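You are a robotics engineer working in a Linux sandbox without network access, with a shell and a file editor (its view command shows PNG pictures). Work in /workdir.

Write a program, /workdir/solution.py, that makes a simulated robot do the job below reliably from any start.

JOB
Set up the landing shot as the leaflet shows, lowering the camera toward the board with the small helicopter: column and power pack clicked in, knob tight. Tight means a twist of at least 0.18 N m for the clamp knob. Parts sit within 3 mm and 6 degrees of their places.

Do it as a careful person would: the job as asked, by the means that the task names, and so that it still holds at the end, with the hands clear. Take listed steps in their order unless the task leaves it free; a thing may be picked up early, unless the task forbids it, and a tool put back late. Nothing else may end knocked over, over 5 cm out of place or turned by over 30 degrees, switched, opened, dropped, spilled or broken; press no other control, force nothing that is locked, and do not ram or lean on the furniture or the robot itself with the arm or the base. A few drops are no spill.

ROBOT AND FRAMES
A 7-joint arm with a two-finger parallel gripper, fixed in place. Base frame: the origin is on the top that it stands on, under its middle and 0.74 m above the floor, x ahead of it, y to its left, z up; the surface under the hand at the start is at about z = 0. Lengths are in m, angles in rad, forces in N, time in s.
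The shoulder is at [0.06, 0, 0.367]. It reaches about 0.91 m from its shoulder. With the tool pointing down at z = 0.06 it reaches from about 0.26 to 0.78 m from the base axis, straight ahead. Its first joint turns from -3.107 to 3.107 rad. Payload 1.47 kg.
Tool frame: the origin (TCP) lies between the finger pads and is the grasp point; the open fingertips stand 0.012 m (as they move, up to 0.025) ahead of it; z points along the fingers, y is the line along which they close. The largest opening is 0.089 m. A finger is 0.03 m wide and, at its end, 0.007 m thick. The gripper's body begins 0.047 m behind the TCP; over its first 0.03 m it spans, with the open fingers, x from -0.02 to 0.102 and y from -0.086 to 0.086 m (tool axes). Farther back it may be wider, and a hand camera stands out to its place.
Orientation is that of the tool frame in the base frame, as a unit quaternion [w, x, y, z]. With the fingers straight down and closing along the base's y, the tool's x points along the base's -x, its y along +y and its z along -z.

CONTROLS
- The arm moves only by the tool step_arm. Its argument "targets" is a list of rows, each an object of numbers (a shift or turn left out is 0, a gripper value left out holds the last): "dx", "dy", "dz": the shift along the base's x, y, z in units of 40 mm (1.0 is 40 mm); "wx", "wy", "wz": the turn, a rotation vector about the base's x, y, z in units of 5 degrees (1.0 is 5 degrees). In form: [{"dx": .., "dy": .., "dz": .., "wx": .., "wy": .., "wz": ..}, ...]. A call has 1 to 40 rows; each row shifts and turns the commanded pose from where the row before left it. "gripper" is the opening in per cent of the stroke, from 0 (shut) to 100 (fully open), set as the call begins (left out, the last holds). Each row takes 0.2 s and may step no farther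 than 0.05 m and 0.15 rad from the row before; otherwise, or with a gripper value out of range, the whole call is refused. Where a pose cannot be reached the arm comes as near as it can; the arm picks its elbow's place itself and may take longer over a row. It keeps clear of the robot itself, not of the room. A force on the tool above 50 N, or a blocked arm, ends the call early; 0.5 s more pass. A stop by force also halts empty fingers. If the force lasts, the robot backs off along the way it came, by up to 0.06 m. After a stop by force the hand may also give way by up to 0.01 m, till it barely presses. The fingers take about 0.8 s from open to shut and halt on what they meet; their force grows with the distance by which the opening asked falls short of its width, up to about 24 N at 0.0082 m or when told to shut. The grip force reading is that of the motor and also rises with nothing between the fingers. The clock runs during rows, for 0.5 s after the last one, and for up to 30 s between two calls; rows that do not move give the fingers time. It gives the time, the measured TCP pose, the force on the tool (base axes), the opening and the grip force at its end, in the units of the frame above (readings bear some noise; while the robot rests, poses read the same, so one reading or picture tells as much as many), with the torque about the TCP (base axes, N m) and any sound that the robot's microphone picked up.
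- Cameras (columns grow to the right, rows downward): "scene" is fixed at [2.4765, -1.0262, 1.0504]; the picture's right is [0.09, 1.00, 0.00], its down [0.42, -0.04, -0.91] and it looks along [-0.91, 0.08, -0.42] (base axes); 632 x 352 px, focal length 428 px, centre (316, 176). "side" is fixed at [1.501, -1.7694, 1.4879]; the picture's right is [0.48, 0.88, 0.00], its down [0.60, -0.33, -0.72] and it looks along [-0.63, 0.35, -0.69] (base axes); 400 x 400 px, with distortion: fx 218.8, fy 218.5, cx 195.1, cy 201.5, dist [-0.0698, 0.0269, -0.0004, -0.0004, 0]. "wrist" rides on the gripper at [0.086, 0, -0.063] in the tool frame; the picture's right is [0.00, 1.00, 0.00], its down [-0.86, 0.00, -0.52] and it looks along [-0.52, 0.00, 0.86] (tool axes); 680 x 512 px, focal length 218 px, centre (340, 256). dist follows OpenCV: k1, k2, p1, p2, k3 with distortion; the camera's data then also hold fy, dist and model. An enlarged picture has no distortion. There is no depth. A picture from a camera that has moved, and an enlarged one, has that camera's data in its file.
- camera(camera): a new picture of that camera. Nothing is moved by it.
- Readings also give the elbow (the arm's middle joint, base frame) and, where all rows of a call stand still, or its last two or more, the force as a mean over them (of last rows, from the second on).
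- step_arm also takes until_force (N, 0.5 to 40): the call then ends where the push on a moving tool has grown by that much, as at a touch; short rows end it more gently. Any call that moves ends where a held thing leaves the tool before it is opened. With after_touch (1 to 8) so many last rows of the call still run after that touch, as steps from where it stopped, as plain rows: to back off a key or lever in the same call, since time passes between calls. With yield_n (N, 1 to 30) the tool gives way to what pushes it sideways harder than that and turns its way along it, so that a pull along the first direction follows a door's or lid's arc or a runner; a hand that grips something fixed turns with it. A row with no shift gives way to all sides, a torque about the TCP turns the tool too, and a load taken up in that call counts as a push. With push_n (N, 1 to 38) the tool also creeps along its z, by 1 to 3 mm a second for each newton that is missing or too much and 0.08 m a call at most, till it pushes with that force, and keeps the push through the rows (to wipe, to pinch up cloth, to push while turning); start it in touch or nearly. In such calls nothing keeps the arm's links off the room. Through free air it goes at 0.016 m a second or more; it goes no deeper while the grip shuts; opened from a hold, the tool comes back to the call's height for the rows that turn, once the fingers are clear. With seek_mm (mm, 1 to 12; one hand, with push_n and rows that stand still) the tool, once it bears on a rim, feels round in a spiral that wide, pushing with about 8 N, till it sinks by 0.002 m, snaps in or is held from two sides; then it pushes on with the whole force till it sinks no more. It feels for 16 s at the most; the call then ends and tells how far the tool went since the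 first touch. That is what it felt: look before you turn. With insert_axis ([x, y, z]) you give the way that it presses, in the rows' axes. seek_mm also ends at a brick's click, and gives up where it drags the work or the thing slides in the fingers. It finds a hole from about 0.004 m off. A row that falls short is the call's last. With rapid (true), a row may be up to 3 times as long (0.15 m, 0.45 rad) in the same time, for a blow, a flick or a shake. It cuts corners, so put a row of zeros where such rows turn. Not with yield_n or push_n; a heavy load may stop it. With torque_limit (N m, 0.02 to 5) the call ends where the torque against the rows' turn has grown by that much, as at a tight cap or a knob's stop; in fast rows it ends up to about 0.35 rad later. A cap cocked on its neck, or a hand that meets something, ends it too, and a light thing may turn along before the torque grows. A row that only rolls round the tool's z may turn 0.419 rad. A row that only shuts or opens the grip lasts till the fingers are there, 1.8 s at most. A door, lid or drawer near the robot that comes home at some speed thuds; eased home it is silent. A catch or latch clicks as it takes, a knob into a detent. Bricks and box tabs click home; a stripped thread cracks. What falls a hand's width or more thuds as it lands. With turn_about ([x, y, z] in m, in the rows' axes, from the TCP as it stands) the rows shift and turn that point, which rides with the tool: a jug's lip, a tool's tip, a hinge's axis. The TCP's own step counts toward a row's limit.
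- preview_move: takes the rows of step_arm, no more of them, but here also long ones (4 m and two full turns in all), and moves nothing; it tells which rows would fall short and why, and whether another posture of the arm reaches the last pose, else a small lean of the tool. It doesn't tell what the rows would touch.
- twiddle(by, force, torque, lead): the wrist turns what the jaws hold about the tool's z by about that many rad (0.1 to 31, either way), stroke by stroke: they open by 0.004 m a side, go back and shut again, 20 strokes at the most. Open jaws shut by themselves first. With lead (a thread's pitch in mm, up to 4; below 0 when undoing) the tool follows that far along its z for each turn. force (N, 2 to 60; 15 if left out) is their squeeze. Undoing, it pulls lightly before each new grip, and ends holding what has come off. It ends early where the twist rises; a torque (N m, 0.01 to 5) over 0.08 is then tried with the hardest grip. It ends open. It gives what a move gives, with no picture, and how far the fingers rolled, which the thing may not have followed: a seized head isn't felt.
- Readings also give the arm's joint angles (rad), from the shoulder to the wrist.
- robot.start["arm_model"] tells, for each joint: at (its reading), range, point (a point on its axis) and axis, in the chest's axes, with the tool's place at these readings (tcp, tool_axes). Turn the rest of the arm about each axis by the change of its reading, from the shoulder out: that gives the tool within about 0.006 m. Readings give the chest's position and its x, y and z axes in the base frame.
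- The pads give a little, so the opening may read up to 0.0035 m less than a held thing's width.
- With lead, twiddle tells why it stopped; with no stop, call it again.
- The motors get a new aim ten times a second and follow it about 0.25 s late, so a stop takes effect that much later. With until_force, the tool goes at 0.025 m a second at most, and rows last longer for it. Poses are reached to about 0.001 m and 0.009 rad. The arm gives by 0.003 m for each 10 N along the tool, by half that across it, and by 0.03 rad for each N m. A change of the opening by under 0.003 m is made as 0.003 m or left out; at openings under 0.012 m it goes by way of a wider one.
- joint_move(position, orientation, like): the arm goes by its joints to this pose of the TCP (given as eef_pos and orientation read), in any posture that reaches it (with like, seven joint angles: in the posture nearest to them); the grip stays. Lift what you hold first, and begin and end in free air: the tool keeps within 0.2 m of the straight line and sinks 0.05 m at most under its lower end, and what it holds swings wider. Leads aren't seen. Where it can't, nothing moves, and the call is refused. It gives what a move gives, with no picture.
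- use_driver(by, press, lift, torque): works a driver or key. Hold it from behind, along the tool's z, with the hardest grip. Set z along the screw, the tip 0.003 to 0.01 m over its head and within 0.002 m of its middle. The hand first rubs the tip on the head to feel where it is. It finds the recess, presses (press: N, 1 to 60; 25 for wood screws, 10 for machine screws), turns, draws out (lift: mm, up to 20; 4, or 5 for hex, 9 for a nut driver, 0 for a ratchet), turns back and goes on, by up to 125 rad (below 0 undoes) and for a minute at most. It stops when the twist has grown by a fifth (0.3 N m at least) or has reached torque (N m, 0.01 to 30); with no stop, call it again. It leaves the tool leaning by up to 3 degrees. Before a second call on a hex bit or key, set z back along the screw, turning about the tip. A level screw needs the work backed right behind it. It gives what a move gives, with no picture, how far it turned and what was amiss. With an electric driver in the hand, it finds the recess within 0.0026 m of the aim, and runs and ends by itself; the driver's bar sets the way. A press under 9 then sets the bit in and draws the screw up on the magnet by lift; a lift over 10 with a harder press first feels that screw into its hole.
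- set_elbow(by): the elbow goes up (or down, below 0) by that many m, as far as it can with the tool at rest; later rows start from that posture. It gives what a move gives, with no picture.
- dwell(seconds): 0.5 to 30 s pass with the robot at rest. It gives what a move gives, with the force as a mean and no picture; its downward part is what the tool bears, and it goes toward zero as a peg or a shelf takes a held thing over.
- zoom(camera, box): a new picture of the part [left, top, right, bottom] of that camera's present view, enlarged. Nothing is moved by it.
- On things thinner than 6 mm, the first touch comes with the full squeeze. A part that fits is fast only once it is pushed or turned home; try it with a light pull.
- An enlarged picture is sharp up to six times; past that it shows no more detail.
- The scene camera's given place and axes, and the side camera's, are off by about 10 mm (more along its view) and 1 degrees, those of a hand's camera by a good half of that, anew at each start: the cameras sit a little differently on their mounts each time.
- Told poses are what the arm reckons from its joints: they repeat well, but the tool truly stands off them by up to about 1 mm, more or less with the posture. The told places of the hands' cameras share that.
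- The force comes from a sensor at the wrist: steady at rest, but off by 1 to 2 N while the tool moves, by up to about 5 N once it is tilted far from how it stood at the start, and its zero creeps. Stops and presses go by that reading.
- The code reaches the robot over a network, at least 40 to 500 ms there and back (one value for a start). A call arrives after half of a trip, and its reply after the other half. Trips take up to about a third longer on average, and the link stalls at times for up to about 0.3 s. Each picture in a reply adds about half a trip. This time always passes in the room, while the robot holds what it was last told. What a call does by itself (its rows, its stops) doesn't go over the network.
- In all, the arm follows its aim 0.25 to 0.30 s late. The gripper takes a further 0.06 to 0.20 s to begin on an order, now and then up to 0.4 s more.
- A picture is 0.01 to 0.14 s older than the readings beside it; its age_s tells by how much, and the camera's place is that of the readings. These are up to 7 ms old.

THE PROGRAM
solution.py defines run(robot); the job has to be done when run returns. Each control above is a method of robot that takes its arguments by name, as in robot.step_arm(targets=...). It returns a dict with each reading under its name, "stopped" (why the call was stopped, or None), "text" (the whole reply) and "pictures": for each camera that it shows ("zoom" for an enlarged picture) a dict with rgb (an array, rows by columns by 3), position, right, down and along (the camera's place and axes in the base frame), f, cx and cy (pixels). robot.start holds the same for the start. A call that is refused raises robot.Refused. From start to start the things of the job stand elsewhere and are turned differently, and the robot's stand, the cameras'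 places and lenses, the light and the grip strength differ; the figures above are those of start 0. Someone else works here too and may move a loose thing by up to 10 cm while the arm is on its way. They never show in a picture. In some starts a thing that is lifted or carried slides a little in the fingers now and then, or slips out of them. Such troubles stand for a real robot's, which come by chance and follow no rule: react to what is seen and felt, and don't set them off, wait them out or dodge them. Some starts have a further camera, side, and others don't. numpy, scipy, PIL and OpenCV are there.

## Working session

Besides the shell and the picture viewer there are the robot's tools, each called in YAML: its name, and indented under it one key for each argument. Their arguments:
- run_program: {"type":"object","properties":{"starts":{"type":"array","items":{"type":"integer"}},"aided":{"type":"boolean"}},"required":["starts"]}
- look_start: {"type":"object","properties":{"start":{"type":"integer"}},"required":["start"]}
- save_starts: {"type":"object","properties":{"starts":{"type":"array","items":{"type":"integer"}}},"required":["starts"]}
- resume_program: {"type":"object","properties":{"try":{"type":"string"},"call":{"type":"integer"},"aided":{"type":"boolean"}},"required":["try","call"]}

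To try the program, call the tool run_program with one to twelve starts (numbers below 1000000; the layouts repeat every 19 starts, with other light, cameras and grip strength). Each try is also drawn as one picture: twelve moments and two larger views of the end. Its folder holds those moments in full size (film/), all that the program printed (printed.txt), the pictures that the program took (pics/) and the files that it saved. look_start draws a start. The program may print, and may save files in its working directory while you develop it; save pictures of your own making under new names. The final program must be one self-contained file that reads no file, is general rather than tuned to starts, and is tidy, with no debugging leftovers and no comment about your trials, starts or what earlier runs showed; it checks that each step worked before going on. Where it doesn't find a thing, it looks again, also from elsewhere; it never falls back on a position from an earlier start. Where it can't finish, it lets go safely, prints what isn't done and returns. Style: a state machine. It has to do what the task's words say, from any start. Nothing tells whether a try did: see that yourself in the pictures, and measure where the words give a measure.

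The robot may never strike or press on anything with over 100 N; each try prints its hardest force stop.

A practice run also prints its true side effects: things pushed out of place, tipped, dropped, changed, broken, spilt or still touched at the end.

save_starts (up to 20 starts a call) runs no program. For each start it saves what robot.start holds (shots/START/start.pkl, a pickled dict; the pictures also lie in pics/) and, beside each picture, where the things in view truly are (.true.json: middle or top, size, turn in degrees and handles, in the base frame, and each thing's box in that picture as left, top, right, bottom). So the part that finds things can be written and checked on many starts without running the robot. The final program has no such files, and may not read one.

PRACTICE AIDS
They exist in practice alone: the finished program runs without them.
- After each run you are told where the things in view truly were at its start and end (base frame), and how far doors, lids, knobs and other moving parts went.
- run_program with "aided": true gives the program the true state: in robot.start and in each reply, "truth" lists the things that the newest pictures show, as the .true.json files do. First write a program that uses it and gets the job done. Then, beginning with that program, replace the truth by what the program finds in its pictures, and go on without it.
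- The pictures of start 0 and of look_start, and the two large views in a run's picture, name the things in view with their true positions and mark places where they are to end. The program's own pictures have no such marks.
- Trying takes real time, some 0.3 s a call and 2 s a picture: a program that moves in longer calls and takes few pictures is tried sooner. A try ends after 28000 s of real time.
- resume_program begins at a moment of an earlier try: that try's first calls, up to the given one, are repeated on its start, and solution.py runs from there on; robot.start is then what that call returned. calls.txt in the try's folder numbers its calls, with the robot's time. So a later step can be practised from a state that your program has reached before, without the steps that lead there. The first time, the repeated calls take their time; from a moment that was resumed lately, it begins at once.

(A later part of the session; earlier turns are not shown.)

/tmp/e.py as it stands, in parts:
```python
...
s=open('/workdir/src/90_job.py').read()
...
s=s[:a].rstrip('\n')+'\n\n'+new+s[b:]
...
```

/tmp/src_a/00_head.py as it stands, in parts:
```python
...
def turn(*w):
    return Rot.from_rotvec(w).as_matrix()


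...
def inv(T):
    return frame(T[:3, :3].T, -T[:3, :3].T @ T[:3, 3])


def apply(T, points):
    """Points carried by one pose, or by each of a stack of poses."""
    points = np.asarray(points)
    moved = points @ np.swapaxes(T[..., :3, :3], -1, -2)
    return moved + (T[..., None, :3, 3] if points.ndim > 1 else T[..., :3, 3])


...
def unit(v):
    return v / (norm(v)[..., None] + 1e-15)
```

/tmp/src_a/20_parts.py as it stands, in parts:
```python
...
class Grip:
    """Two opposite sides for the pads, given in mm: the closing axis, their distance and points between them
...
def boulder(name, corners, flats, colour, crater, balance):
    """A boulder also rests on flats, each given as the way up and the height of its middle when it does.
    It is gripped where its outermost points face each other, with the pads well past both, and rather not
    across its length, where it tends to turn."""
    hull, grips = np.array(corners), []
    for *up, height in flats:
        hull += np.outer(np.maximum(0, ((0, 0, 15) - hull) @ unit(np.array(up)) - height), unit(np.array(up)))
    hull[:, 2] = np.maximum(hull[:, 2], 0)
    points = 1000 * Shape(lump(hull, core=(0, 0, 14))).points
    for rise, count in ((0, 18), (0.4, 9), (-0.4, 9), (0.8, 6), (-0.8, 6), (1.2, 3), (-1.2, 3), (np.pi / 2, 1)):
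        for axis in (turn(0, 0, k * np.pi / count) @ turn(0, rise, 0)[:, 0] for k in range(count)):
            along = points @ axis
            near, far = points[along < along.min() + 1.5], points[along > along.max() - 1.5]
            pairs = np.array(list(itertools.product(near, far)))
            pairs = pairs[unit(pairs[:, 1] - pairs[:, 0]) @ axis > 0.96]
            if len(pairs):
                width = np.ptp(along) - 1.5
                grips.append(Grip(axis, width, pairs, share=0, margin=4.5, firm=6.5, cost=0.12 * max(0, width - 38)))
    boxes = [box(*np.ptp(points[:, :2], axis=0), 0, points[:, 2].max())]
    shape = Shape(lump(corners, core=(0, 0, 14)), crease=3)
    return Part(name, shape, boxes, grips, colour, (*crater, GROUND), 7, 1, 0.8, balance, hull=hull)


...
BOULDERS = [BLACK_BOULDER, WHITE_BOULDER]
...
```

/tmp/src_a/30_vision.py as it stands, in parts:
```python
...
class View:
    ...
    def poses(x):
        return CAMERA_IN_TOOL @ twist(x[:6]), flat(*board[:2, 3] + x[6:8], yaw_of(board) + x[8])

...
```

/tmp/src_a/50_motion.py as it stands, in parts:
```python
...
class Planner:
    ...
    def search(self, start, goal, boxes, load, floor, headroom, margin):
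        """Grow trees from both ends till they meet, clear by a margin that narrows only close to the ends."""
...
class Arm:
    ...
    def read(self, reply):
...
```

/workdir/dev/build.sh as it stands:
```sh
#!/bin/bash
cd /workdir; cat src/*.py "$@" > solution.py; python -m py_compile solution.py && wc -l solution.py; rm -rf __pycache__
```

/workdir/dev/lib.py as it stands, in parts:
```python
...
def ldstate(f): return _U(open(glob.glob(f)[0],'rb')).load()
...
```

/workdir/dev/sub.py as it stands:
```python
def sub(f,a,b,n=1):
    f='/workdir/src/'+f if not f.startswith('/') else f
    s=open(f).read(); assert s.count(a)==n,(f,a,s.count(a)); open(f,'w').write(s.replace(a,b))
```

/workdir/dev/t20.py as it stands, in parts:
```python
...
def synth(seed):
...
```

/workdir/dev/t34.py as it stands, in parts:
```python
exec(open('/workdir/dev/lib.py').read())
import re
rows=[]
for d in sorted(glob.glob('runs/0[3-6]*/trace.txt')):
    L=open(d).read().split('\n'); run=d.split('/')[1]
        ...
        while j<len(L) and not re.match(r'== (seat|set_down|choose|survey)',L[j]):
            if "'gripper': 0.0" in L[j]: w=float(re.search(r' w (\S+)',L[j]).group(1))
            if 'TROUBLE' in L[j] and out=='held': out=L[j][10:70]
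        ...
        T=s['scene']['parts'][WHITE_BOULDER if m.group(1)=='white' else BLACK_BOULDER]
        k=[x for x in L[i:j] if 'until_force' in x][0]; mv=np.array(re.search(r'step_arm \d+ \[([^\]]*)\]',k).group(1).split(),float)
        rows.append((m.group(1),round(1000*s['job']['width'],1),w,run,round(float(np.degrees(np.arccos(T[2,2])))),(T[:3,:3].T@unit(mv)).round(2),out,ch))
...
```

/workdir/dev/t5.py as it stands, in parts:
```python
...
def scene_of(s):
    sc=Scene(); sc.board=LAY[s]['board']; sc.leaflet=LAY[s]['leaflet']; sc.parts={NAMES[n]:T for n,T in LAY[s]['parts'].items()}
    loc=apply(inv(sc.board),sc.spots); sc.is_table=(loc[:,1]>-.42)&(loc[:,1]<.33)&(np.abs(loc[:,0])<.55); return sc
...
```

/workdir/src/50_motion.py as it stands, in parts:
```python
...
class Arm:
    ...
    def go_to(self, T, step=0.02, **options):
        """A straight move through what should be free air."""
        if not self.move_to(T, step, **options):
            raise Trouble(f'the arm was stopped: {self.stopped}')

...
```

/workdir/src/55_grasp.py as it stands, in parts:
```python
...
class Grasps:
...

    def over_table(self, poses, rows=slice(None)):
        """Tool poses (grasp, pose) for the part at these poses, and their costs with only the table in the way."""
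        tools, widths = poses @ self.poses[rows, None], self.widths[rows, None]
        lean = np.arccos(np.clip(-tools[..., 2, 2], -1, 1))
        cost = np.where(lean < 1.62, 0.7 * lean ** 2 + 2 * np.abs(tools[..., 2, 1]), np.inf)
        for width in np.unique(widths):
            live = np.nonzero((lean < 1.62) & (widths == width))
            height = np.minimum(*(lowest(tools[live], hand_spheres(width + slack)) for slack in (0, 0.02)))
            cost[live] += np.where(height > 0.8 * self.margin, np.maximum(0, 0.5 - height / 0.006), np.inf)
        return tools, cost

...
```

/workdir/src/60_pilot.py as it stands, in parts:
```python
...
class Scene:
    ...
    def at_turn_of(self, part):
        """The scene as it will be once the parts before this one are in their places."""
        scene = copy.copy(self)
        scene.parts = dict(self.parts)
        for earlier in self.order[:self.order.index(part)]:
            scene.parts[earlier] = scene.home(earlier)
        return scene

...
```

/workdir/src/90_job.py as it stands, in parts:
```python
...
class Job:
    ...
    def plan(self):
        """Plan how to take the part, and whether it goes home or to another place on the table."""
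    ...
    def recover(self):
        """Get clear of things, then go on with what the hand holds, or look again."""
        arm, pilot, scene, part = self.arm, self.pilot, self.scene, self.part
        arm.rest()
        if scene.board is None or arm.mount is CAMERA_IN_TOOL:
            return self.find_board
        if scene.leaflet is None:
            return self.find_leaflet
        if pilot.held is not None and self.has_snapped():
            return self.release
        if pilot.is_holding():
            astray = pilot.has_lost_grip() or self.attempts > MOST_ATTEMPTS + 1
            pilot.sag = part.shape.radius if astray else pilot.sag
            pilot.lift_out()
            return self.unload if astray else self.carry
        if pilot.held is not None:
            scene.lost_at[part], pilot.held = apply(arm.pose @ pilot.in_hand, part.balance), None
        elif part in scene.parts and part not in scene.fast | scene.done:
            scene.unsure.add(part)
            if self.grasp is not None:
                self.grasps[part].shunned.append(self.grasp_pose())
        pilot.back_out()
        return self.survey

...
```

```bash
cd /workdir && cat > dev/t35.py <<'E'
exec(open('/workdir/dev/lib.py').read())
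import re
rows=[]
for d in sorted(glob.glob('runs/0[3-6]*/trace.txt')):
    L=open(d).read().split('\n'); run=d.split('/')[1]
    for i,l in enumerate(L):
        m=re.match(r'== pick_(\S+) t \S+ call (\d+)',l)
        if not m or 'boulder' in m.group(1): continue
        j=i+1; w=None; out='held'; ch=None; st='pick'; tcp=None
        while j<len(L) and not re.match(r'== (seat|choose|survey|true)',L[j]):
            if L[j].startswith('== ') and out=='held': st=L[j].split()[1].split('_')[0]
            if "'gripper': 0.0" in L[j] and w is None: w=float(re.search(r' w (\S+)',L[j]).group(1)); tcp=np.array(re.search(r'-> \[([^\]]*)\]',L[j]).group(1).split(),float)/1000
            if 'TROUBLE' in L[j] and out=='held': out=st+':'+L[j][10:].replace('the arm was stopped: ','')[:40]
            j+=1
        if w is None or 'DROP' in out: continue
        try: s=ldstate('runs/%s/s%03d_pick_%s.pk'%(run,int(m.group(2)),m.group(1)))
        except Exception as e: continue
        part=s['job']['part']; T=s['scene']['parts'][part]
        k=[x for x in L[i:j] if 'until_force' in x][0]; mv=np.array(re.search(r'step_arm \d+ \[([^\]]*)\]',k).group(1).split(),float)
        rows.append((m.group(1),round(float(1000*s['job']['width']),1),w,run,round(float(np.degrees(np.arccos(T[2,2])))),(T[:3,:3].T@unit(mv)).round(1).tolist(),(1000*apply(inv(T),tcp)).round().tolist(),out))
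by=collections.defaultdict(list)
for r in rows: by[r[:2]].append(r)
for k,rs in sorted(by.items()): print(k,len(rs),'lost',sum('left' in r[7] or 'slip' in r[7] for r in rs),'other',sum(r[7]!='held' and not('left' in r[7] or 'slip' in r[7]) for r in rs))
for r in sorted(rows):
    if 'left' in r[7] or 'slip' in r[7]: print(*r)
pickle.dump(rows,open('/tmp/rows.pk','wb'))
E
python dev/t35.py
```

```text
('bracket', 17.7) 27 lost 0 other 0
('bracket', 18.0) 2 lost 0 other 0
('bracket', 28.6) 92 lost 5 other 1
('bracket', 54.0) 12 lost 2 other 2
('camera', 27.6) 4 lost 1 other 0
('camera', 44.0) 120 lost 8 other 4
('camera', 75.0) 2 lost 1 other 1
('column', 22.0) 143 lost 12 other 3
('column', 36.0) 6 lost 1 other 0
('helicopter', 29.5) 144 lost 6 other 13
('helicopter', 41.7) 1 lost 0 other 0
('helicopter', 54.5) 2 lost 0 other 0
('knob', 32.0) 145 lost 0 other 3
('lamp', 39.0) 1 lost 0 other 0
('lamp', 52.0) 107 lost 1 other 2
('power-pack', 20.0) 17 lost 0 other 1
('power-pack', 26.0) 13 lost 2 other 1
('power-pack', 30.0) 116 lost 4 other 5
bracket 28.6 28.3 059_start3 0 [-0.0, 0.0, -1.0] [-0.0, -0.0, 31.0] pick:stopped in row 5: the held thing left th
bracket 28.6 28.4 041_start144 0 [-0.0, -0.0, -1.0] [0.0, 1.0, 30.0] carry:the held thing left the tool; the comman
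bracket 28.6 28.4 048_start173 0 [0.0, 0.0, -1.0] [-1.0, -0.0, 30.0] carry:the held thing left the tool; the comman
bracket 28.6 28.8 035_start115 0 [0.0, 0.0, -1.0] [1.0, 1.0, 30.0] pick:stopped in row 8: the held thing left th
bracket 28.6 28.8 036_start119 0 [0.0, 0.0, -1.0] [1.0, -0.0, 30.0] carry:the held thing left the tool; the comman
bracket 54.0 53.6 048_start173 0 [0.3, 0.4, -0.9] [-0.0, -106.0, 32.0] set:stopped in row 4: the held thing left th
bracket 54.0 53.6 050_start192 0 [0.3, 0.4, -0.9] [0.0, -106.0, 32.0] set:stopped in row 6: the held thing left th
camera 27.6 27.6 057_start205 89 [0.9, 0.5, -0.0] [-16.0, -10.0, 7.0] pick:stopped in row 10: the held thing left t
camera 44.0 43.9 032_start105 0 [-0.0, 0.7, -0.7] [-0.0, -9.0, 69.0] pick:stopped in row 6: the held thing left th
camera 44.0 44.0 030_start15 0 [-0.0, -0.0, -1.0] [0.0, 1.0, 64.0] pick:stopped in row 7: the held thing left th
camera 44.0 44.0 036_start124 0 [-0.0, 0.7, -0.7] [-1.0, -8.0, 70.0] pick:stopped in row 6: the held thing left th
camera 44.0 44.0 042_start161 91 [0.0, 0.7, -0.7] [0.0, -19.0, 67.0] pick:stopped in row 6: the held thing left th
camera 44.0 44.0 047_start156 88 [-0.0, -0.5, -0.9] [0.0, 26.0, 63.0] pick:stopped in row 6: the held thing left th
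camera 44.0 44.0 048_start173 0 [0.0, -0.0, -1.0] [0.0, -0.0, 64.0] pick:stopped in row 8: the held thing left th
camera 44.0 44.0 048_start175 0 [0.0, -0.0, -1.0] [-0.0, -1.0, 64.0] pick:stopped in row 6: the held thing left th
camera 44.0 44.1 035_start110 0 [0.0, -0.0, -1.0] [0.0, 0.0, 64.0] pick:stopped in row 7: the held thing left th
camera 75.0 75.2 056_start205 89 [0.5, 0.9, -0.0] [-2.0, -5.0, 37.0] set:the camera has slipped
column 22.0 21.9 048_start175 94 [0.0, -0.7, -0.7] [1.0, 15.0, 79.0] pick:stopped in row 7: the held thing left th
column 22.0 21.9 048_start175 94 [0.0, -0.7, -0.7] [1.0, 15.0, 81.0] pick:stopped in row 6: the held thing left th
column 22.0 21.9 048_start182 94 [0.0, -0.7, -0.7] [0.0, 13.0, 78.0] pick:stopped in row 5: the held thing left th
column 22.0 21.9 048_start182 94 [-0.0, -0.7, -0.7] [0.0, 14.0, 78.0] pick:stopped in row 6: the held thing left th
column 22.0 21.9 048_start182 94 [0.0, -0.7, -0.7] [-0.0, 16.0, 81.0] carry:the held thing left the tool; the comman
column 22.0 22.0 032_start102 95 [-0.0, -1.0, -0.0] [-1.0, 21.0, 63.0] pick:stopped in row 6: the held thing left th
column 22.0 22.0 032_start104 94 [0.0, -0.7, -0.7] [0.0, 14.0, 79.0] carry:the held thing left the tool; the comman
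column 22.0 22.0 040_start144 94 [0.0, 0.9, -0.5] [0.0, -19.0, 104.0] carry:the held thing left the tool; the comman
column 22.0 22.1 036_start109 94 [0.0, -0.7, -0.7] [0.0, 15.0, 81.0] pick:stopped in row 8: the held thing left th
column 22.0 22.1 048_start177 94 [0.0, -0.7, -0.7] [0.0, 16.0, 80.0] carry:the held thing left the tool; the comman
column 22.0 22.1 048_start179 95 [-0.0, 0.9, -0.5] [-0.0, -18.0, 81.0] pick:stopped in row 6: the held thing left th
column 22.0 22.1 050_start183 94 [-0.0, -0.7, -0.7] [-1.0, 15.0, 80.0] pick:stopped in row 6: the held thing left th
column 36.0 36.0 048_start177 94 [-0.0, 1.0, -0.0] [-0.0, -34.0, 27.0] pick:stopped in row 8: the held thing left th
helicopter 29.5 29.9 030_start15 0 [0.3, 0.0, -1.0] [-2.0, 0.0, 80.0] pick:stopped in row 6: the held thing left th
helicopter 29.5 29.9 059_start3 54 [0.0, 1.0, 0.0] [-0.0, -16.0, 77.0] carry:the held thing left the tool; the comman
helicopter 29.5 29.9 060_start15 0 [0.0, 1.0, 0.0] [-1.0, -16.0, 77.0] carry:the held thing left the tool; the comman
helicopter 29.5 30.0 036_start121 0 [-0.0, -0.0, -1.0] [-0.0, -0.0, 81.0] carry:the held thing left the tool; the comman
helicopter 29.5 30.0 048_start173 0 [-0.0, -0.0, -1.0] [-0.0, 1.0, 86.0] pick:stopped in row 5: the held thing left th
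helicopter 29.5 30.0 065_start226 0 [0.3, -0.0, -1.0] [-4.0, 0.0, 81.0] pick:stopped in row 5: the held thing left th
lamp 52.0 50.3 048_start175 0 [-0.0, 0.0, -1.0] [-0.0, 0.0, 50.0] pick:stopped in row 5: the held thing left th
power-pack 26.0 25.9 030_start16 90 [0.3, -1.0, -0.0] [-6.0, 23.0, 14.0] carry:the held thing left the tool; the comman
power-pack 26.0 26.0 048_start175 90 [0.5, 0.9, 0.0] [-2.0, -24.0, 12.0] carry:the held thing left the tool; the comman
power-pack 30.0 29.9 050_start192 91 [-0.0, 1.0, -0.0] [-1.0, -17.0, 27.0] carry:the held thing left the tool; the comman
power-pack 30.0 30.0 036_start115 91 [0.0, 1.0, -0.0] [-0.0, -17.0, 28.0] pick:stopped in row 5: the held thing left th
power-pack 30.0 30.0 051_start190 89 [0.0, 1.0, 0.0] [0.0, -18.0, 28.0] carry:the held thing left the tool; the comman
power-pack 30.0 30.1 036_start109 90 [-0.0, 1.0, 0.0] [-1.0, -17.0, 28.0] pick:stopped in row 8: the held thing left th
```

```bash
cd /workdir && cat dev/t20.py | head -60; cat > dev/t36.py <<'E'
exec(open('/workdir/dev/t20.py').read())
for part in BOULDERS:
    g=GR[part]; base=g.cost.copy(); print(part.name,sorted({(round(1000*x.width,1),round(abs(x.axis[2]),2)) for x in part.grips if x.width>.038}))
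    for seed in range(int(sys.argv[1]),int(sys.argv[2])):
        sc=synth(seed) if seed>=19 else scene_of(seed)
        if part not in sc.parts: continue
        sc=sc.at_turn_of(part); out=[]
        for extra in (0,.12,.25,.5):
            g.cost=base+extra*np.maximum(0,1000*g.widths-38); g.used.clear()
            p=g.plan(sc)
            if p is None: out.append(None); continue
            k,tw,stage=p; T=sc.parts[part]@tw@g.poses[k]
            out.append('%.1f c%.1f lean%2.0f %s'%(1000*g.widths[k],base[k],np.degrees(np.arccos(-T[2,2])),'home ' if stage is None else 'STAGE'))
        if len(set(out))>1 or float(out[0][:4])>39 or 'STAGE' in out[0]: print(seed,out,flush=True)
E
(timeout 500 python dev/t36.py 0 19 > /tmp/a.txt 2>&1 & timeout 500 python dev/t36.py 19 40 > /tmp/b.txt 2>&1; wait); cat /tmp/a.txt /tmp/b.txt
```

```text
exec(open('/workdir/dev/t5.py').read())
def synth(seed):
    rng=np.random.default_rng(seed); s=seed%19; sc=scene_of(s); old=sc.parts; sc.parts={}
    d=flat(*rng.normal(size=2)*.02,0); sc.board=d@sc.board; sc.leaflet=d@sc.leaflet
    for p,T in old.items():
        for k in range(3000):
            mid=apply(T,p.shape.middle)*(1,1,0); to=mid+np.r_[rng.normal(size=2)*(.045+k*1e-4),0]
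            U=shift(*to)@flat(0,0,rng.uniform(0,7))@shift(*-mid)@T
            sp=carried(U,p.spheres-(0,0,0,.002)); f=sp.copy(); f[:,2]=.08; g=sp.copy(); g[:,2]=.01; loc=apply(inv(sc.board),to)
            if (.155<norm(to) and norm(apply(U,p.shape.middle)-(.06,0,.367))<.903 and clearance(f,STAND_BOXES)>-.005 and clearance(sp,placed(sc.leaflet,LEAFLET_BOXES))>.018 and clearance(g,placed(sc.board,BOARD_BOXES))>.012 and -.36<loc[1]<.27
                and clearance(g,[b for o,V in sc.parts.items() for b in placed(V,o.boxes)]+[(shift(9,9,9),np.ones(3),False)])>.025 and clearance(sp,[b for o,V in sc.parts.items() for b in placed(V,o.boxes)])>.025): break
        sc.parts[p]=U
    return sc
class _P(pickle.Pickler):
    def persistent_id(s,o): return o.name if isinstance(o,Part) else None
def play(sc):
    out=''; [g.used.clear() for g in GR.values()]; fails=[]
    for n,p in enumerate(PARTS):
        if p in sc.parts:
            later=[l for l in PARTS[n+1:] if l in sc.parts]
            if np.isinf(GR[p].least_cost(sc)):
                for l in later:
                    if np.isfinite(GR[p].least_cost(sc,l)): out+=' AWAY '+l.name[:3]+chain(sc,l,True)+'|'; break
            elif p is COLUMN:
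                for l in later:
                    if GR[l].least_cost(sc.at_turn_of(l))>GR[l].least_cost(sc)+1: out+=' EARLY '+l.name[:3]+chain(sc,l,True)+'|'
            T=sc.parts[p]; snap=copy.copy(sc); snap.parts=dict(sc.parts); c=chain(sc,p); out+=' '+p.name[:3]+c+'|'
            if 'FAIL' in c or 'LOOP' in c: m=apply(T,p.shape.middle); out+='(r%.2f %s)'%(norm(m[:2]),m[:2].round(2)); fails.append((p.name,vars(snap)))
        sc.parts[p]=sc.home(p)
    return out,fails
if sys.argv[0].endswith('t20.py'):
  for seed in range(*map(int,sys.argv[1:])):
    t=time.time(); out,fails=play(synth(seed)); print('%3d'%seed,out,round(time.time()-t),flush=True)
    for n,v in fails: _P(open('/tmp/fail_%d_%s.pk'%(seed,n.replace(' ','-')),'wb')).dump(v)
black boulder [(np.float64(38.4), np.float64(0.72)), (np.float64(38.6), np.float64(0.39)), (np.float64(38.7), np.float64(0.72)), (np.float64(38.8), np.float64(0.39)), (np.float64(39.1), np.float64(0.39)), (np.float64(39.1), np.float64(0.72)), (np.float64(39.2), np.float64(0.72)), (np.float64(39.3), np.float64(0.39)), (np.float64(39.5), np.float64(0.72)), (np.float64(39.7), np.float64(0.0)), (np.float64(40.0), np.float64(0.39)), (np.float64(40.1), np.float64(0.39)), (np.float64(40.2), np.float64(0.0)), (np.float64(40.2), np.float64(0.72)), (np.float64(41.2), np.float64(0.72)), (np.float64(41.5), np.float64(0.39)), (np.float64(41.7), np.float64(0.39)), (np.float64(42.0), np.float64(0.39)), (np.float64(42.2), np.float64(0.0)), (np.float64(42.3), np.float64(0.39)), (np.float64(42.6), np.float64(0.0)), (np.float64(43.6), np.float64(0.0)), (np.float64(43.7), np.float64(0.0)), (np.float64(44.2), np.float64(0.39))]
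white boulder [(np.float64(38.1), np.float64(0.0)), (np.float64(38.4), np.float64(0.72)), (np.float64(38.9), np.float64(0.39)), (np.float64(39.7), np.float64(0.0)), (np.float64(40.1), np.float64(0.0)), (np.float64(40.7), np.float64(0.72)), (np.float64(41.4), np.float64(0.39)), (np.float64(41.6), np.float64(0.39)), (np.float64(41.8), np.float64(0.0)), (np.float64(42.1), np.float64(0.72)), (np.float64(42.2), np.float64(0.39)), (np.float64(42.3), np.float64(0.0)), (np.float64(42.8), np.float64(0.72)), (np.float64(43.2), np.float64(0.0)), (np.float64(43.8), np.float64(0.0)), (np.float64(44.0), np.float64(0.39)), (np.float64(44.1), np.float64(0.0)), (np.float64(45.0), np.float64(0.72)), (np.float64(45.7), np.float64(0.39)), (np.float64(46.6), np.float64(0.39))]
0 ['43.8 c1.6 lean30 home ', '34.4 c0.9 lean15 home ', '34.4 c0.9 lean15 home ', '34.4 c0.9 lean15 home ']
3 ['43.2 c1.4 lean15 home ', '43.2 c1.4 lean15 home ', '34.4 c0.9 lean15 home ', '34.4 c0.9 lean15 home ']
5 ['33.5 c0.7 lean15 STAGE', '33.5 c0.7 lean15 STAGE', '33.5 c0.7 lean15 STAGE', '33.5 c0.7 lean15 STAGE']
6 ['34.4 c2.4 lean30 STAGE', '34.4 c2.4 lean30 STAGE', '34.4 c2.4 lean30 STAGE', '34.4 c2.4 lean30 STAGE']
7 ['41.8 c1.1 lean15 home ', '41.8 c1.1 lean15 home ', '41.8 c1.1 lean15 home ', '41.8 c1.1 lean15 home ']
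13 ['33.6 c2.4 lean15 STAGE', '33.6 c2.4 lean15 STAGE', '33.6 c2.4 lean15 STAGE', '33.6 c2.4 lean15 STAGE']
15 ['43.2 c1.4 lean30 home ', '39.7 c0.3 lean15 STAGE', '33.5 c0.7 lean15 STAGE', '33.5 c0.7 lean15 STAGE']
16 ['41.8 c1.2 lean 0 home ', '34.4 c0.9 lean 0 home ', '34.4 c0.9 lean 0 home ', '34.4 c0.9 lean 0 home ']
17 ['43.2 c1.4 lean15 home ', '43.2 c1.4 lean15 home ', '43.2 c1.4 lean15 home ', '34.4 c0.8 lean15 STAGE']
18 ['34.4 c2.3 lean30 STAGE', '34.4 c2.3 lean30 STAGE', '34.4 c2.3 lean30 STAGE', '34.4 c2.3 lean30 STAGE']
black boulder [(np.float64(38.4), np.float64(0.72)), (np.float64(38.6), np.float64(0.39)), (np.float64(38.7), np.float64(0.72)), (np.float64(38.8), np.float64(0.39)), (np.float64(39.1), np.float64(0.39)), (np.float64(39.1), np.float64(0.72)), (np.float64(39.2), np.float64(0.72)), (np.float64(39.3), np.float64(0.39)), (np.float64(39.5), np.float64(0.72)), (np.float64(39.7), np.float64(0.0)), (np.float64(40.0), np.float64(0.39)), (np.float64(40.1), np.float64(0.39)), (np.float64(40.2), np.float64(0.0)), (np.float64(40.2), np.float64(0.72)), (np.float64(41.2), np.float64(0.72)), (np.float64(41.5), np.float64(0.39)), (np.float64(41.7), np.float64(0.39)), (np.float64(42.0), np.float64(0.39)), (np.float64(42.2), np.float64(0.0)), (np.float64(42.3), np.float64(0.39)), (np.float64(42.6), np.float64(0.0)), (np.float64(43.6), np.float64(0.0)), (np.float64(43.7), np.float64(0.0)), (np.float64(44.2), np.float64(0.39))]
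30 ['39.7 c0.8 lean30 home ', '36.0 c0.7 lean30 home ', '36.0 c0.7 lean30 home ', '36.0 c0.7 lean30 home ']
37 ['39.7 c0.4 lean15 home ', '31.8 c0.5 lean15 home ', '31.8 c0.5 lean15 home ', '31.8 c0.5 lean15 home ']
white boulder [(np.float64(38.1), np.float64(0.0)), (np.float64(38.4), np.float64(0.72)), (np.float64(38.9), np.float64(0.39)), (np.float64(39.7), np.float64(0.0)), (np.float64(40.1), np.float64(0.0)), (np.float64(40.7), np.float64(0.72)), (np.float64(41.4), np.float64(0.39)), (np.float64(41.6), np.float64(0.39)), (np.float64(41.8), np.float64(0.0)), (np.float64(42.1), np.float64(0.72)), (np.float64(42.2), np.float64(0.39)), (np.float64(42.3), np.float64(0.0)), (np.float64(42.8), np.float64(0.72)), (np.float64(43.2), np.float64(0.0)), (np.float64(43.8), np.float64(0.0)), (np.float64(44.0), np.float64(0.39)), (np.float64(44.1), np.float64(0.0)), (np.float64(45.0), np.float64(0.72)), (np.float64(45.7), np.float64(0.39)), (np.float64(46.6), np.float64(0.39))]
21 ['43.8 c1.6 lean30 home ', '43.8 c1.6 lean30 home ', '43.8 c1.6 lean30 home ', '34.4 c0.8 lean15 STAGE']
22 ['41.8 c1.1 lean15 home ', '41.8 c1.1 lean15 home ', '41.8 c1.1 lean15 home ', '33.5 c0.7 lean15 STAGE']
31 ['43.2 c1.4 lean15 home ', '34.4 c0.9 lean15 home ', '34.4 c0.9 lean15 home ', '34.4 c0.9 lean15 home ']
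33 ['41.8 c1.2 lean 0 home ', '34.4 c1.0 lean 0 home ', '34.4 c1.0 lean 0 home ', '34.4 c1.0 lean 0 home ']
34 ['41.8 c1.1 lean15 home ', '41.8 c1.1 lean15 home ', '41.8 c1.1 lean15 home ', '33.5 c0.7 lean15 STAGE']
35 ['41.8 c1.2 lean 0 home ', '34.4 c0.8 lean 0 home ', '34.4 c0.8 lean 0 home ', '34.4 c0.8 lean 0 home ']
36 ['44.1 c1.5 lean30 home ', '34.4 c0.9 lean15 home ', '34.4 c0.9 lean15 home ', '34.4 c0.9 lean15 home ']
37 ['43.8 c1.6 lean30 home ', '41.8 c1.1 lean15 home ', '41.8 c1.1 lean15 home ', '34.4 c0.8 lean15 STAGE']
```

```bash
cd /workdir && rm -rf /tmp/src_c3 && cp -r src /tmp/src_c3 && python - <<'E'
exec(open('dev/sub.py').read())
sub('20_parts.py',"""                width = np.ptp(along) - 1.5
                grips.append(Grip(axis, width, pairs, share=0, margin=4.5, firm=6.5, cost=0.12 * max(0, width - 38)))
""","""                width = np.ptp(along) - 1.5
                lengthwise = 0.1 * max(0, width - 38) ** 2
                grips.append(Grip(axis, width, pairs, share=0, margin=4.5, firm=6.5, cost=lengthwise))
""")
sub('20_parts.py',"across its length, where it tends to turn.","across its length, where it tends to turn out of the grip.")
sub('55_grasp.py',"""    def over_table(self, poses""","""    def distrust(self, width):
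        \"\"\"Make the grips of this width cost a little more, as the part has come out of one.\"\"\"
        self.cost[self.widths == width] += 0.3

    def over_table(self, poses""")
sub('90_job.py',"""            scene.lost_at[part], pilot.held = apply(arm.pose @ pilot.in_hand, part.balance), None
""","""            scene.lost_at[part], pilot.held = apply(arm.pose @ pilot.in_hand, part.balance), None
            self.grasps[part].distrust(self.width)
""")
E
dev/build.sh; awk 'length>120{print FILENAME": "FNR": "length}' src/*.py; sed -i 's/for extra in (0,.12,.25,.5)/for extra in (0,)/; s/print(part.name,sorted.*/print(part.name)/' dev/t36.py; (timeout 500 python dev/t36.py 0 25 > /tmp/a.txt 2>&1 & timeout 500 python dev/t36.py 25 60 > /tmp/b.txt 2>&1; wait); cat /tmp/a.txt /tmp/b.txt
```

```text
2170 solution.py
black boulder
white boulder
5 ['33.5 c0.7 lean15 STAGE']
6 ['34.4 c2.4 lean30 STAGE']
7 ['41.8 c2.1 lean15 home ']
13 ['33.6 c2.4 lean15 STAGE']
15 ['39.7 c0.4 lean15 STAGE']
17 ['34.4 c0.8 lean15 STAGE']
18 ['34.4 c2.3 lean30 STAGE']
21 ['34.4 c0.8 lean15 STAGE']
22 ['41.8 c2.1 lean15 home ']
black boulder
30 ['39.7 c0.9 lean30 home ']
37 ['39.7 c0.5 lean15 home ']
white boulder
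34 ['41.8 c2.1 lean15 home ']
37 ['41.8 c2.1 lean15 home ']
40 ['41.8 c2.1 lean15 home ']
42 ['34.4 c1.0 lean30 STAGE']
44 ['41.8 c2.1 lean15 home ']
45 ['34.4 c0.7 lean15 STAGE']
51 ['41.8 c2.1 lean15 home ']
55 ['41.8 c2.1 lean15 home ']
```

```bash
cd /workdir && dev/build.sh && cp solution.py dev/final_candidate_4.py
```

```text
2170 solution.py
```

run_program:
  starts: [237,238,239,240,241,242,243,244,245,246,247,250]

```text
start 237: the program ran to its end; ended at 819 s after 426 calls; force stops 0; side effects: none; picture: runs/066_start237/film.png
truly, at the start (base frame, m): black boulder middle [0.59, 0.28, 0.015], turned -108.0 degrees; white boulder middle [0.47, 0.399, 0.015], turned -62.0 degrees; small helicopter middle [0.731, 0.237, 0.035], turned 136.0 degrees; camera bracket middle [0.464, -0.29, 0.009], turned 62.0 degrees; ring lamp middle [0.31, -0.133, 0.017], turned -25.0 degrees; descent camera middle [0.309, 0.094, 0.038], turned 105.0 degrees; column middle [0.414, 0.359, 0.015], turned 141.0 degrees; clamp knob middle [0.217, -0.063, 0.009], turned 110.0 degrees; power pack middle [0.261, 0.038, 0.01], turned 66.0 degrees; camera rig leaflet middle [0.678, -0.094, 0.133], turned -131.0 degrees
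truly, at the end (base frame, m): black boulder middle [0.543, 0.189, 0.033], turned -135.0 degrees; white boulder middle [0.458, 0.026, 0.033], turned -136.0 degrees; small helicopter middle [0.492, 0.117, 0.053], turned 45.0 degrees; camera bracket middle [0.525, 0.084, 0.167], turned -135.0 degrees; ring lamp middle [0.492, 0.118, 0.171], turned 15.0 degrees; descent camera middle [0.492, 0.118, 0.194], turned 44.0 degrees; column middle [0.566, 0.042, 0.104], turned -135.0 degrees; clamp knob middle [0.566, 0.042, 0.185], turned -58.0 degrees; power pack middle [0.492, 0.119, 0.235], turned 44.0 degrees; camera rig leaflet middle [0.678, -0.094, 0.133], turned -131.0 degrees
carry: the arm was stopped: the held thing left the tool; the commanded pose is now the measured one
align: the power pack has slid in the fingers
The landing shot is set up.

start 238: the program ran to its end; ended at 768 s after 379 calls; force stops 1, the hardest at 50 N; side effects: none; picture: runs/066_start238/film.png
truly, at the start (base frame, m): white boulder middle [0.272, -0.018, 0.015], turned 76.0 degrees; small helicopter middle [0.163, 0.318, 0.035], turned -178.0 degrees; camera bracket middle [0.713, 0.017, 0.009], turned -14.0 degrees; ring lamp middle [0.786, 0.343, 0.017], turned -138.0 degrees; descent camera middle [0.894, -0.014, 0.038], turned -120.0 degrees; column middle [0.308, 0.245, 0.015], turned -94.0 degrees; clamp knob middle [0.768, 0.155, 0.009], turned -5.0 degrees; power pack middle [0.493, -0.044, 0.01], turned -18.0 degrees; camera rig leaflet middle [0.503, 0.464, 0.133], turned 2.0 degrees
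truly, at the end (base frame, m): black boulder middle [0.434, 0.151, 0.033], turned 0.0 degrees; white boulder middle [0.607, 0.204, 0.033], turned 0.0 degrees; small helicopter middle [0.521, 0.165, 0.053], turned -180.0 degrees; camera bracket middle [0.52, 0.211, 0.167], turned 0.0 degrees; ring lamp middle [0.519, 0.164, 0.171], turned -26.0 degrees; descent camera middle [0.52, 0.164, 0.194], turned 180.0 degrees; column middle [0.52, 0.27, 0.104], turned 180.0 degrees; clamp knob middle [0.52, 0.27, 0.185], turned 147.0 degrees; power pack middle [0.52, 0.164, 0.235], turned 180.0 degrees; camera rig leaflet middle [0.503, 0.464, 0.133], turned 2.0 degrees
The landing shot is set up.

start 239: the program ran to its end; ended at 878 s after 437 calls; force stops 0; side effects: ls lamp on the floor; picture: runs/066_start239/film.png
truly, at the start (base frame, m): black boulder middle [0.616, -0.357, 0.015], turned 174.0 degrees; white boulder middle [0.733, -0.293, 0.015], turned 169.0 degrees; small helicopter middle [0.55, -0.454, 0.035], turned 67.0 degrees; camera bracket middle [0.236, -0.164, 0.009], turned -127.0 degrees; ring lamp middle [0.407, 0.01, 0.017], turned 83.0 degrees; descent camera middle [0.306, -0.081, 0.038], turned -45.0 degrees; column middle [0.621, -0.207, 0.015], turned 101.0 degrees; clamp knob middle [0.196, -0.232, 0.009], turned -145.0 degrees; power pack middle [0.461, -0.124, 0.01], turned 112.0 degrees
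truly, at the end (base frame, m): black boulder middle [0.543, -0.331, 0.033], turned 134.0 degrees; small helicopter middle [0.47, -0.279, 0.053], turned -41.0 degrees; camera bracket middle [0.437, -0.312, 0.167], turned 135.0 degrees; ring lamp middle [1.791, 0.055, -0.716], turned 47.0 degrees; descent camera middle [0.306, -0.081, 0.038], turned -45.0 degrees; column middle [0.396, -0.353, 0.104], turned 135.0 degrees; power pack middle [0.461, -0.124, 0.01], turned 112.0 degrees
carry: the arm was stopped: the held thing left the tool; the commanded pose is now the measured one
The lamp does not show.
The lamp does not show.
The lamp does not show.
Not done: lamp, camera, power pack

start 240: the program ran to its end; ended at 879 s after 444 calls; force stops 0; side effects: none; picture: runs/066_start240/film.png
truly, at the start (base frame, m): black boulder middle [0.659, 0.075, 0.015], turned -167.0 degrees; white boulder middle [0.779, -0.038, 0.015], turned -122.0 degrees; small helicopter middle [0.645, -0.022, 0.035], turned -175.0 degrees; camera bracket middle [0.243, -0.22, 0.009], turned -88.0 degrees; ring lamp middle [0.206, -0.085, 0.017], turned -27.0 degrees; descent camera middle [0.323, -0.114, 0.038], turned -52.0 degrees; column middle [0.754, -0.289, 0.015], turned 103.0 degrees; camera rig leaflet middle [0.462, -0.382, 0.133], turned -178.0 degrees
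truly, at the end (base frame, m): black boulder middle [0.568, -0.1, 0.033], turned 180.0 degrees; white boulder middle [0.393, -0.156, 0.033], turned -180.0 degrees; small helicopter middle [0.481, -0.115, 0.053], turned -180.0 degrees; camera bracket middle [0.48, -0.161, 0.167], turned 180.0 degrees; ring lamp middle [0.481, -0.115, 0.171], turned 100.0 degrees; descent camera middle [0.481, -0.115, 0.194], turned 1.0 degrees; column middle [0.48, -0.22, 0.104], turned 0.0 degrees; clamp knob middle [0.48, -0.22, 0.185], turned 3.0 degrees; power pack middle [0.481, -0.115, 0.235], turned 0.0 degrees; camera rig leaflet middle [0.462, -0.382, 0.133], turned -178.0 degrees
carry: the arm was stopped: the held thing left the tool; the commanded pose is now the measured one
The landing shot is set up.

start 241: the program ran to its end; ended at 916 s after 398 calls; force stops 1, the hardest at 50 N; side effects: none; picture: runs/066_start241/film.png
truly, at the start (base frame, m): black boulder middle [0.161, 0.252, 0.015], turned 38.0 degrees; white boulder middle [0.07, 0.237, 0.015], turned 86.0 degrees; small helicopter middle [0.323, 0.1, 0.035], turned -91.0 degrees; camera bracket middle [0.786, 0.172, 0.009], turned 41.0 degrees; ring lamp middle [0.481, 0.07, 0.017], turned 107.0 degrees; descent camera middle [0.6, 0.209, 0.038], turned 49.0 degrees; column middle [0.107, 0.336, 0.015], turned -17.0 degrees; clamp knob middle [0.49, 0.004, 0.009], turned 95.0 degrees; power pack middle [0.621, 0.484, 0.01], turned -113.0 degrees; camera rig leaflet middle [0.289, 0.525, 0.133], turned -3.0 degrees
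truly, at the end (base frame, m): black boulder middle [0.284, 0.25, 0.033], turned 0.0 degrees; white boulder middle [0.458, 0.305, 0.033], turned 0.0 degrees; small helicopter middle [0.37, 0.264, 0.053], turned 180.0 degrees; camera bracket middle [0.37, 0.311, 0.167], turned 0.0 degrees; ring lamp middle [0.369, 0.265, 0.171], turned 139.0 degrees; descent camera middle [0.37, 0.264, 0.194], turned 1.0 degrees; column middle [0.37, 0.37, 0.104], turned 0.0 degrees; clamp knob middle [0.37, 0.37, 0.185], turned 138.0 degrees; power pack middle [0.37, 0.264, 0.235], turned -179.0 degrees; camera rig leaflet middle [0.289, 0.525, 0.133], turned -3.0 degrees
The landing shot is set up.

start 242: the program ran to its end; ended at 754 s after 394 calls; force stops 0; side effects: none; picture: runs/066_start242/film.png
truly, at the start (base frame, m): black boulder middle [0.241, 0.182, 0.015], turned 38.0 degrees; white boulder middle [0.169, 0.117, 0.015], turned 81.0 degrees; small helicopter middle [0.198, 0.31, 0.035], turned -42.0 degrees; camera bracket middle [0.557, 0.086, 0.009], turned 76.0 degrees; ring lamp middle [0.725, 0.279, 0.017], turned -54.0 degrees; descent camera middle [0.765, 0.071, 0.038], turned -111.0 degrees; column middle [0.302, 0.004, 0.015], turned -100.0 degrees; clamp knob middle [0.652, 0.202, 0.009], turned -153.0 degrees; power pack middle [0.417, 0.072, 0.01], turned 112.0 degrees
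truly, at the end (base frame, m): black boulder middle [0.383, 0.2, 0.033], turned 0.0 degrees; white boulder middle [0.559, 0.254, 0.033], turned 3.0 degrees; small helicopter middle [0.471, 0.215, 0.053], turned 0.0 degrees; camera bracket middle [0.47, 0.261, 0.167], turned 0.0 degrees; ring lamp middle [0.47, 0.215, 0.171], turned -45.0 degrees; descent camera middle [0.47, 0.215, 0.194], turned 0.0 degrees; column middle [0.47, 0.32, 0.104], turned 180.0 degrees; clamp knob middle [0.47, 0.32, 0.185], turned -151.0 degrees; power pack middle [0.47, 0.215, 0.236], turned 180.0 degrees; camera rig leaflet middle [0.542, 0.46, 0.133], turned 0.0 degrees
The landing shot is set up.

start 243: the program ran to its end; ended at 850 s after 368 calls; force stops 0; side effects: none; picture: runs/066_start243/film.png
truly, at the start (base frame, m): black boulder middle [0.315, 0.054, 0.015], turned 56.0 degrees; small helicopter middle [0.248, 0.178, 0.035], turned 132.0 degrees; camera bracket middle [0.742, 0.355, 0.009], turned 67.0 degrees; ring lamp middle [0.65, 0.074, 0.017], turned 88.0 degrees; descent camera middle [0.616, 0.191, 0.038], turned -113.0 degrees; column middle [0.231, 0.389, 0.015], turned -134.0 degrees; clamp knob middle [0.449, 0.135, 0.009], turned 109.0 degrees; power pack middle [0.778, 0.251, 0.01], turned -119.0 degrees
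truly, at the end (base frame, m): black boulder middle [0.334, 0.25, 0.033], turned -1.0 degrees; white boulder middle [0.508, 0.305, 0.033], turned 0.0 degrees; small helicopter middle [0.42, 0.265, 0.053], turned 0.0 degrees; camera bracket middle [0.42, 0.311, 0.167], turned 0.0 degrees; ring lamp middle [0.42, 0.266, 0.171], turned 125.0 degrees; descent camera middle [0.421, 0.266, 0.194], turned -180.0 degrees; column middle [0.42, 0.37, 0.104], turned 180.0 degrees; clamp knob middle [0.42, 0.37, 0.185], turned 140.0 degrees; power pack middle [0.421, 0.266, 0.236], turned 179.0 degrees; camera rig leaflet middle [0.407, 0.568, 0.133], turned 0.0 degrees
The landing shot is set up.

start 244: the program ran to its end; ended at 821 s after 392 calls; force stops 1, the hardest at 50 N; side effects: none; picture: runs/066_start244/film.png
truly, at the start (base frame, m): black boulder middle [0.602, 0.305, 0.015], turned -141.0 degrees; white boulder middle [0.601, 0.472, 0.015], turned -70.0 degrees; small helicopter middle [0.756, 0.347, 0.035], turned -97.0 degrees; camera bracket middle [0.38, -0.193, 0.009], turned 93.0 degrees; ring lamp middle [0.214, -0.205, 0.017], turned -113.0 degrees; descent camera middle [0.393, 0.38, 0.038], turned -38.0 degrees; column middle [0.656, 0.247, 0.086], turned -151.0 degrees; clamp knob middle [0.247, 0.199, 0.009], turned 49.0 degrees; camera rig leaflet middle [0.639, -0.014, 0.133], turned -137.0 degrees
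truly, at the end (base frame, m): black boulder middle [0.472, 0.26, 0.033], turned -135.0 degrees; white boulder middle [0.388, 0.097, 0.033], turned -135.0 degrees; small helicopter middle [0.421, 0.188, 0.053], turned 45.0 degrees; camera bracket middle [0.454, 0.154, 0.167], turned -135.0 degrees; ring lamp middle [0.421, 0.188, 0.171], turned 113.0 degrees; descent camera middle [0.422, 0.188, 0.194], turned -133.0 degrees; column middle [0.495, 0.113, 0.104], turned 135.0 degrees; clamp knob middle [0.495, 0.113, 0.185], turned -141.0 degrees; power pack middle [0.422, 0.188, 0.236], turned 46.0 degrees; camera rig leaflet middle [0.639, -0.014, 0.133], turned -137.0 degrees
The landing shot is set up.

start 245: the program ran to its end; ended at 872 s after 368 calls; force stops 0; side effects: none; picture: runs/066_start245/film.png
truly, at the start (base frame, m): black boulder middle [0.313, 0.035, 0.015], turned 18.0 degrees; white boulder middle [0.179, 0.098, 0.015], turned 96.0 degrees; small helicopter middle [0.227, 0.214, 0.035], turned 9.0 degrees; camera bracket middle [0.777, 0.224, 0.009], turned -83.0 degrees; ring lamp middle [0.608, -0.018, 0.017], turned 24.0 degrees; descent camera middle [0.802, -0.028, 0.038], turned 21.0 degrees; column middle [0.291, 0.312, 0.015], turned 16.0 degrees; clamp knob middle [0.638, 0.065, 0.009], turned 179.0 degrees; power pack middle [0.691, 0.144, 0.01], turned 106.0 degrees
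truly, at the end (base frame, m): black boulder middle [0.384, 0.15, 0.033], turned 0.0 degrees; white boulder middle [0.557, 0.204, 0.033], turned -1.0 degrees; small helicopter middle [0.471, 0.164, 0.053], turned 0.0 degrees; camera bracket middle [0.47, 0.211, 0.167], turned 0.0 degrees; ring lamp middle [0.471, 0.165, 0.171], turned 52.0 degrees; descent camera middle [0.471, 0.165, 0.194], turned 0.0 degrees; column middle [0.47, 0.27, 0.104], turned 180.0 degrees; clamp knob middle [0.47, 0.27, 0.185], turned -162.0 degrees; power pack middle [0.471, 0.165, 0.236], turned 179.0 degrees; camera rig leaflet middle [0.48, 0.471, 0.133], turned 0.0 degrees
The landing shot is set up.

start 246: the program ran to its end; ended at 985 s after 466 calls; force stops 0; side effects: none; picture: runs/066_start246/film.png
truly, at the start (base frame, m): black boulder middle [0.275, -0.013, 0.015], turned 52.0 degrees; white boulder middle [0.154, 0.009, 0.015], turned 74.0 degrees; small helicopter middle [0.199, 0.198, 0.035], turned -166.0 degrees; camera bracket middle [0.723, 0.305, 0.009], turned 94.0 degrees; ring lamp middle [0.483, -0.043, 0.017], turned -15.0 degrees; descent camera middle [0.817, 0.052, 0.038], turned 170.0 degrees; column middle [0.147, 0.343, 0.015], turned -88.0 degrees; clamp knob middle [0.438, 0.059, 0.009], turned -94.0 degrees; power pack middle [0.361, 0.331, 0.01], turned 169.0 degrees
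truly, at the end (base frame, m): black boulder middle [0.334, 0.151, 0.033], turned 0.0 degrees; white boulder middle [0.507, 0.205, 0.033], turned -1.0 degrees; small helicopter middle [0.42, 0.165, 0.053], turned 180.0 degrees; camera bracket middle [0.42, 0.211, 0.167], turned 0.0 degrees; ring lamp middle [0.42, 0.165, 0.171], turned 23.0 degrees; descent camera middle [0.42, 0.164, 0.194], turned 2.0 degrees; column middle [0.42, 0.27, 0.104], turned 0.0 degrees; clamp knob middle [0.42, 0.27, 0.185], turned -82.0 degrees; power pack middle [0.42, 0.164, 0.235], turned -179.0 degrees; camera rig leaflet middle [0.432, 0.47, 0.133], turned 0.0 degrees
seat: the column does not find its seat
The landing shot is set up.

start 247: the program ran to its end; ended at 687 s after 345 calls; force stops 1, the hardest at 50 N; side effects: none; picture: runs/066_start247/film.png
truly, at the start (base frame, m): black boulder middle [0.264, 0.121, 0.015], turned 32.0 degrees; white boulder middle [0.185, 0.054, 0.015], turned 82.0 degrees; small helicopter middle [0.52, 0.024, 0.035], turned 128.0 degrees; camera bracket middle [0.811, 0.166, 0.009], turned 110.0 degrees; ring lamp middle [0.717, -0.036, 0.017], turned -70.0 degrees; descent camera middle [0.818, -0.063, 0.038], turned 114.0 degrees; column middle [0.238, 0.257, 0.015], turned -33.0 degrees; clamp knob middle [0.628, 0.052, 0.009], turned -167.0 degrees; power pack middle [0.698, 0.245, 0.01], turned -92.0 degrees
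truly, at the end (base frame, m): black boulder middle [0.433, 0.149, 0.033], turned 0.0 degrees; white boulder middle [0.607, 0.205, 0.033], turned 1.0 degrees; small helicopter middle [0.52, 0.165, 0.053], turned 0.0 degrees; camera bracket middle [0.52, 0.211, 0.167], turned 0.0 degrees; ring lamp middle [0.52, 0.165, 0.171], turned -47.0 degrees; descent camera middle [0.521, 0.165, 0.194], turned -180.0 degrees; column middle [0.52, 0.27, 0.104], turned 180.0 degrees; clamp knob middle [0.52, 0.27, 0.185], turned -149.0 degrees; power pack middle [0.521, 0.165, 0.236], turned -180.0 degrees; camera rig leaflet middle [0.572, 0.437, 0.133], turned -1.0 degrees
The landing shot is set up.

start 250: the program ran to its end; ended at 828 s after 405 calls; force stops 0; side effects: none; picture: runs/066_start250/film.png
truly, at the start (base frame, m): black boulder middle [0.26, 0.067, 0.015], turned -11.0 degrees; white boulder middle [0.226, -0.011, 0.015], turned 47.0 degrees; small helicopter middle [0.249, 0.185, 0.035], turned 97.0 degrees; camera bracket middle [0.676, -0.005, 0.009], turned -169.0 degrees; ring lamp middle [0.696, 0.159, 0.017], turned 142.0 degrees; descent camera middle [0.595, 0.036, 0.038], turned 84.0 degrees; column middle [0.111, 0.277, 0.015], turned -157.0 degrees; clamp knob middle [0.374, -0.013, 0.009], turned -158.0 degrees; power pack middle [0.341, 0.048, 0.01], turned 12.0 degrees
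truly, at the end (base frame, m): black boulder middle [0.333, 0.149, 0.033], turned 0.0 degrees; white boulder middle [0.507, 0.205, 0.033], turned 0.0 degrees; small helicopter middle [0.42, 0.165, 0.053], turned 0.0 degrees; camera bracket middle [0.42, 0.211, 0.167], turned 0.0 degrees; ring lamp middle [0.42, 0.166, 0.171], turned 150.0 degrees; descent camera middle [0.42, 0.165, 0.194], turned 1.0 degrees; column middle [0.42, 0.27, 0.104], turned 0.0 degrees; clamp knob middle [0.42, 0.27, 0.185], turned -127.0 degrees; power pack middle [0.42, 0.165, 0.235], turned -180.0 degrees; camera rig leaflet middle [0.507, 0.443, 0.133], turned 1.0 degrees
pick: the white boulder is out of reach
The landing shot is set up.
```

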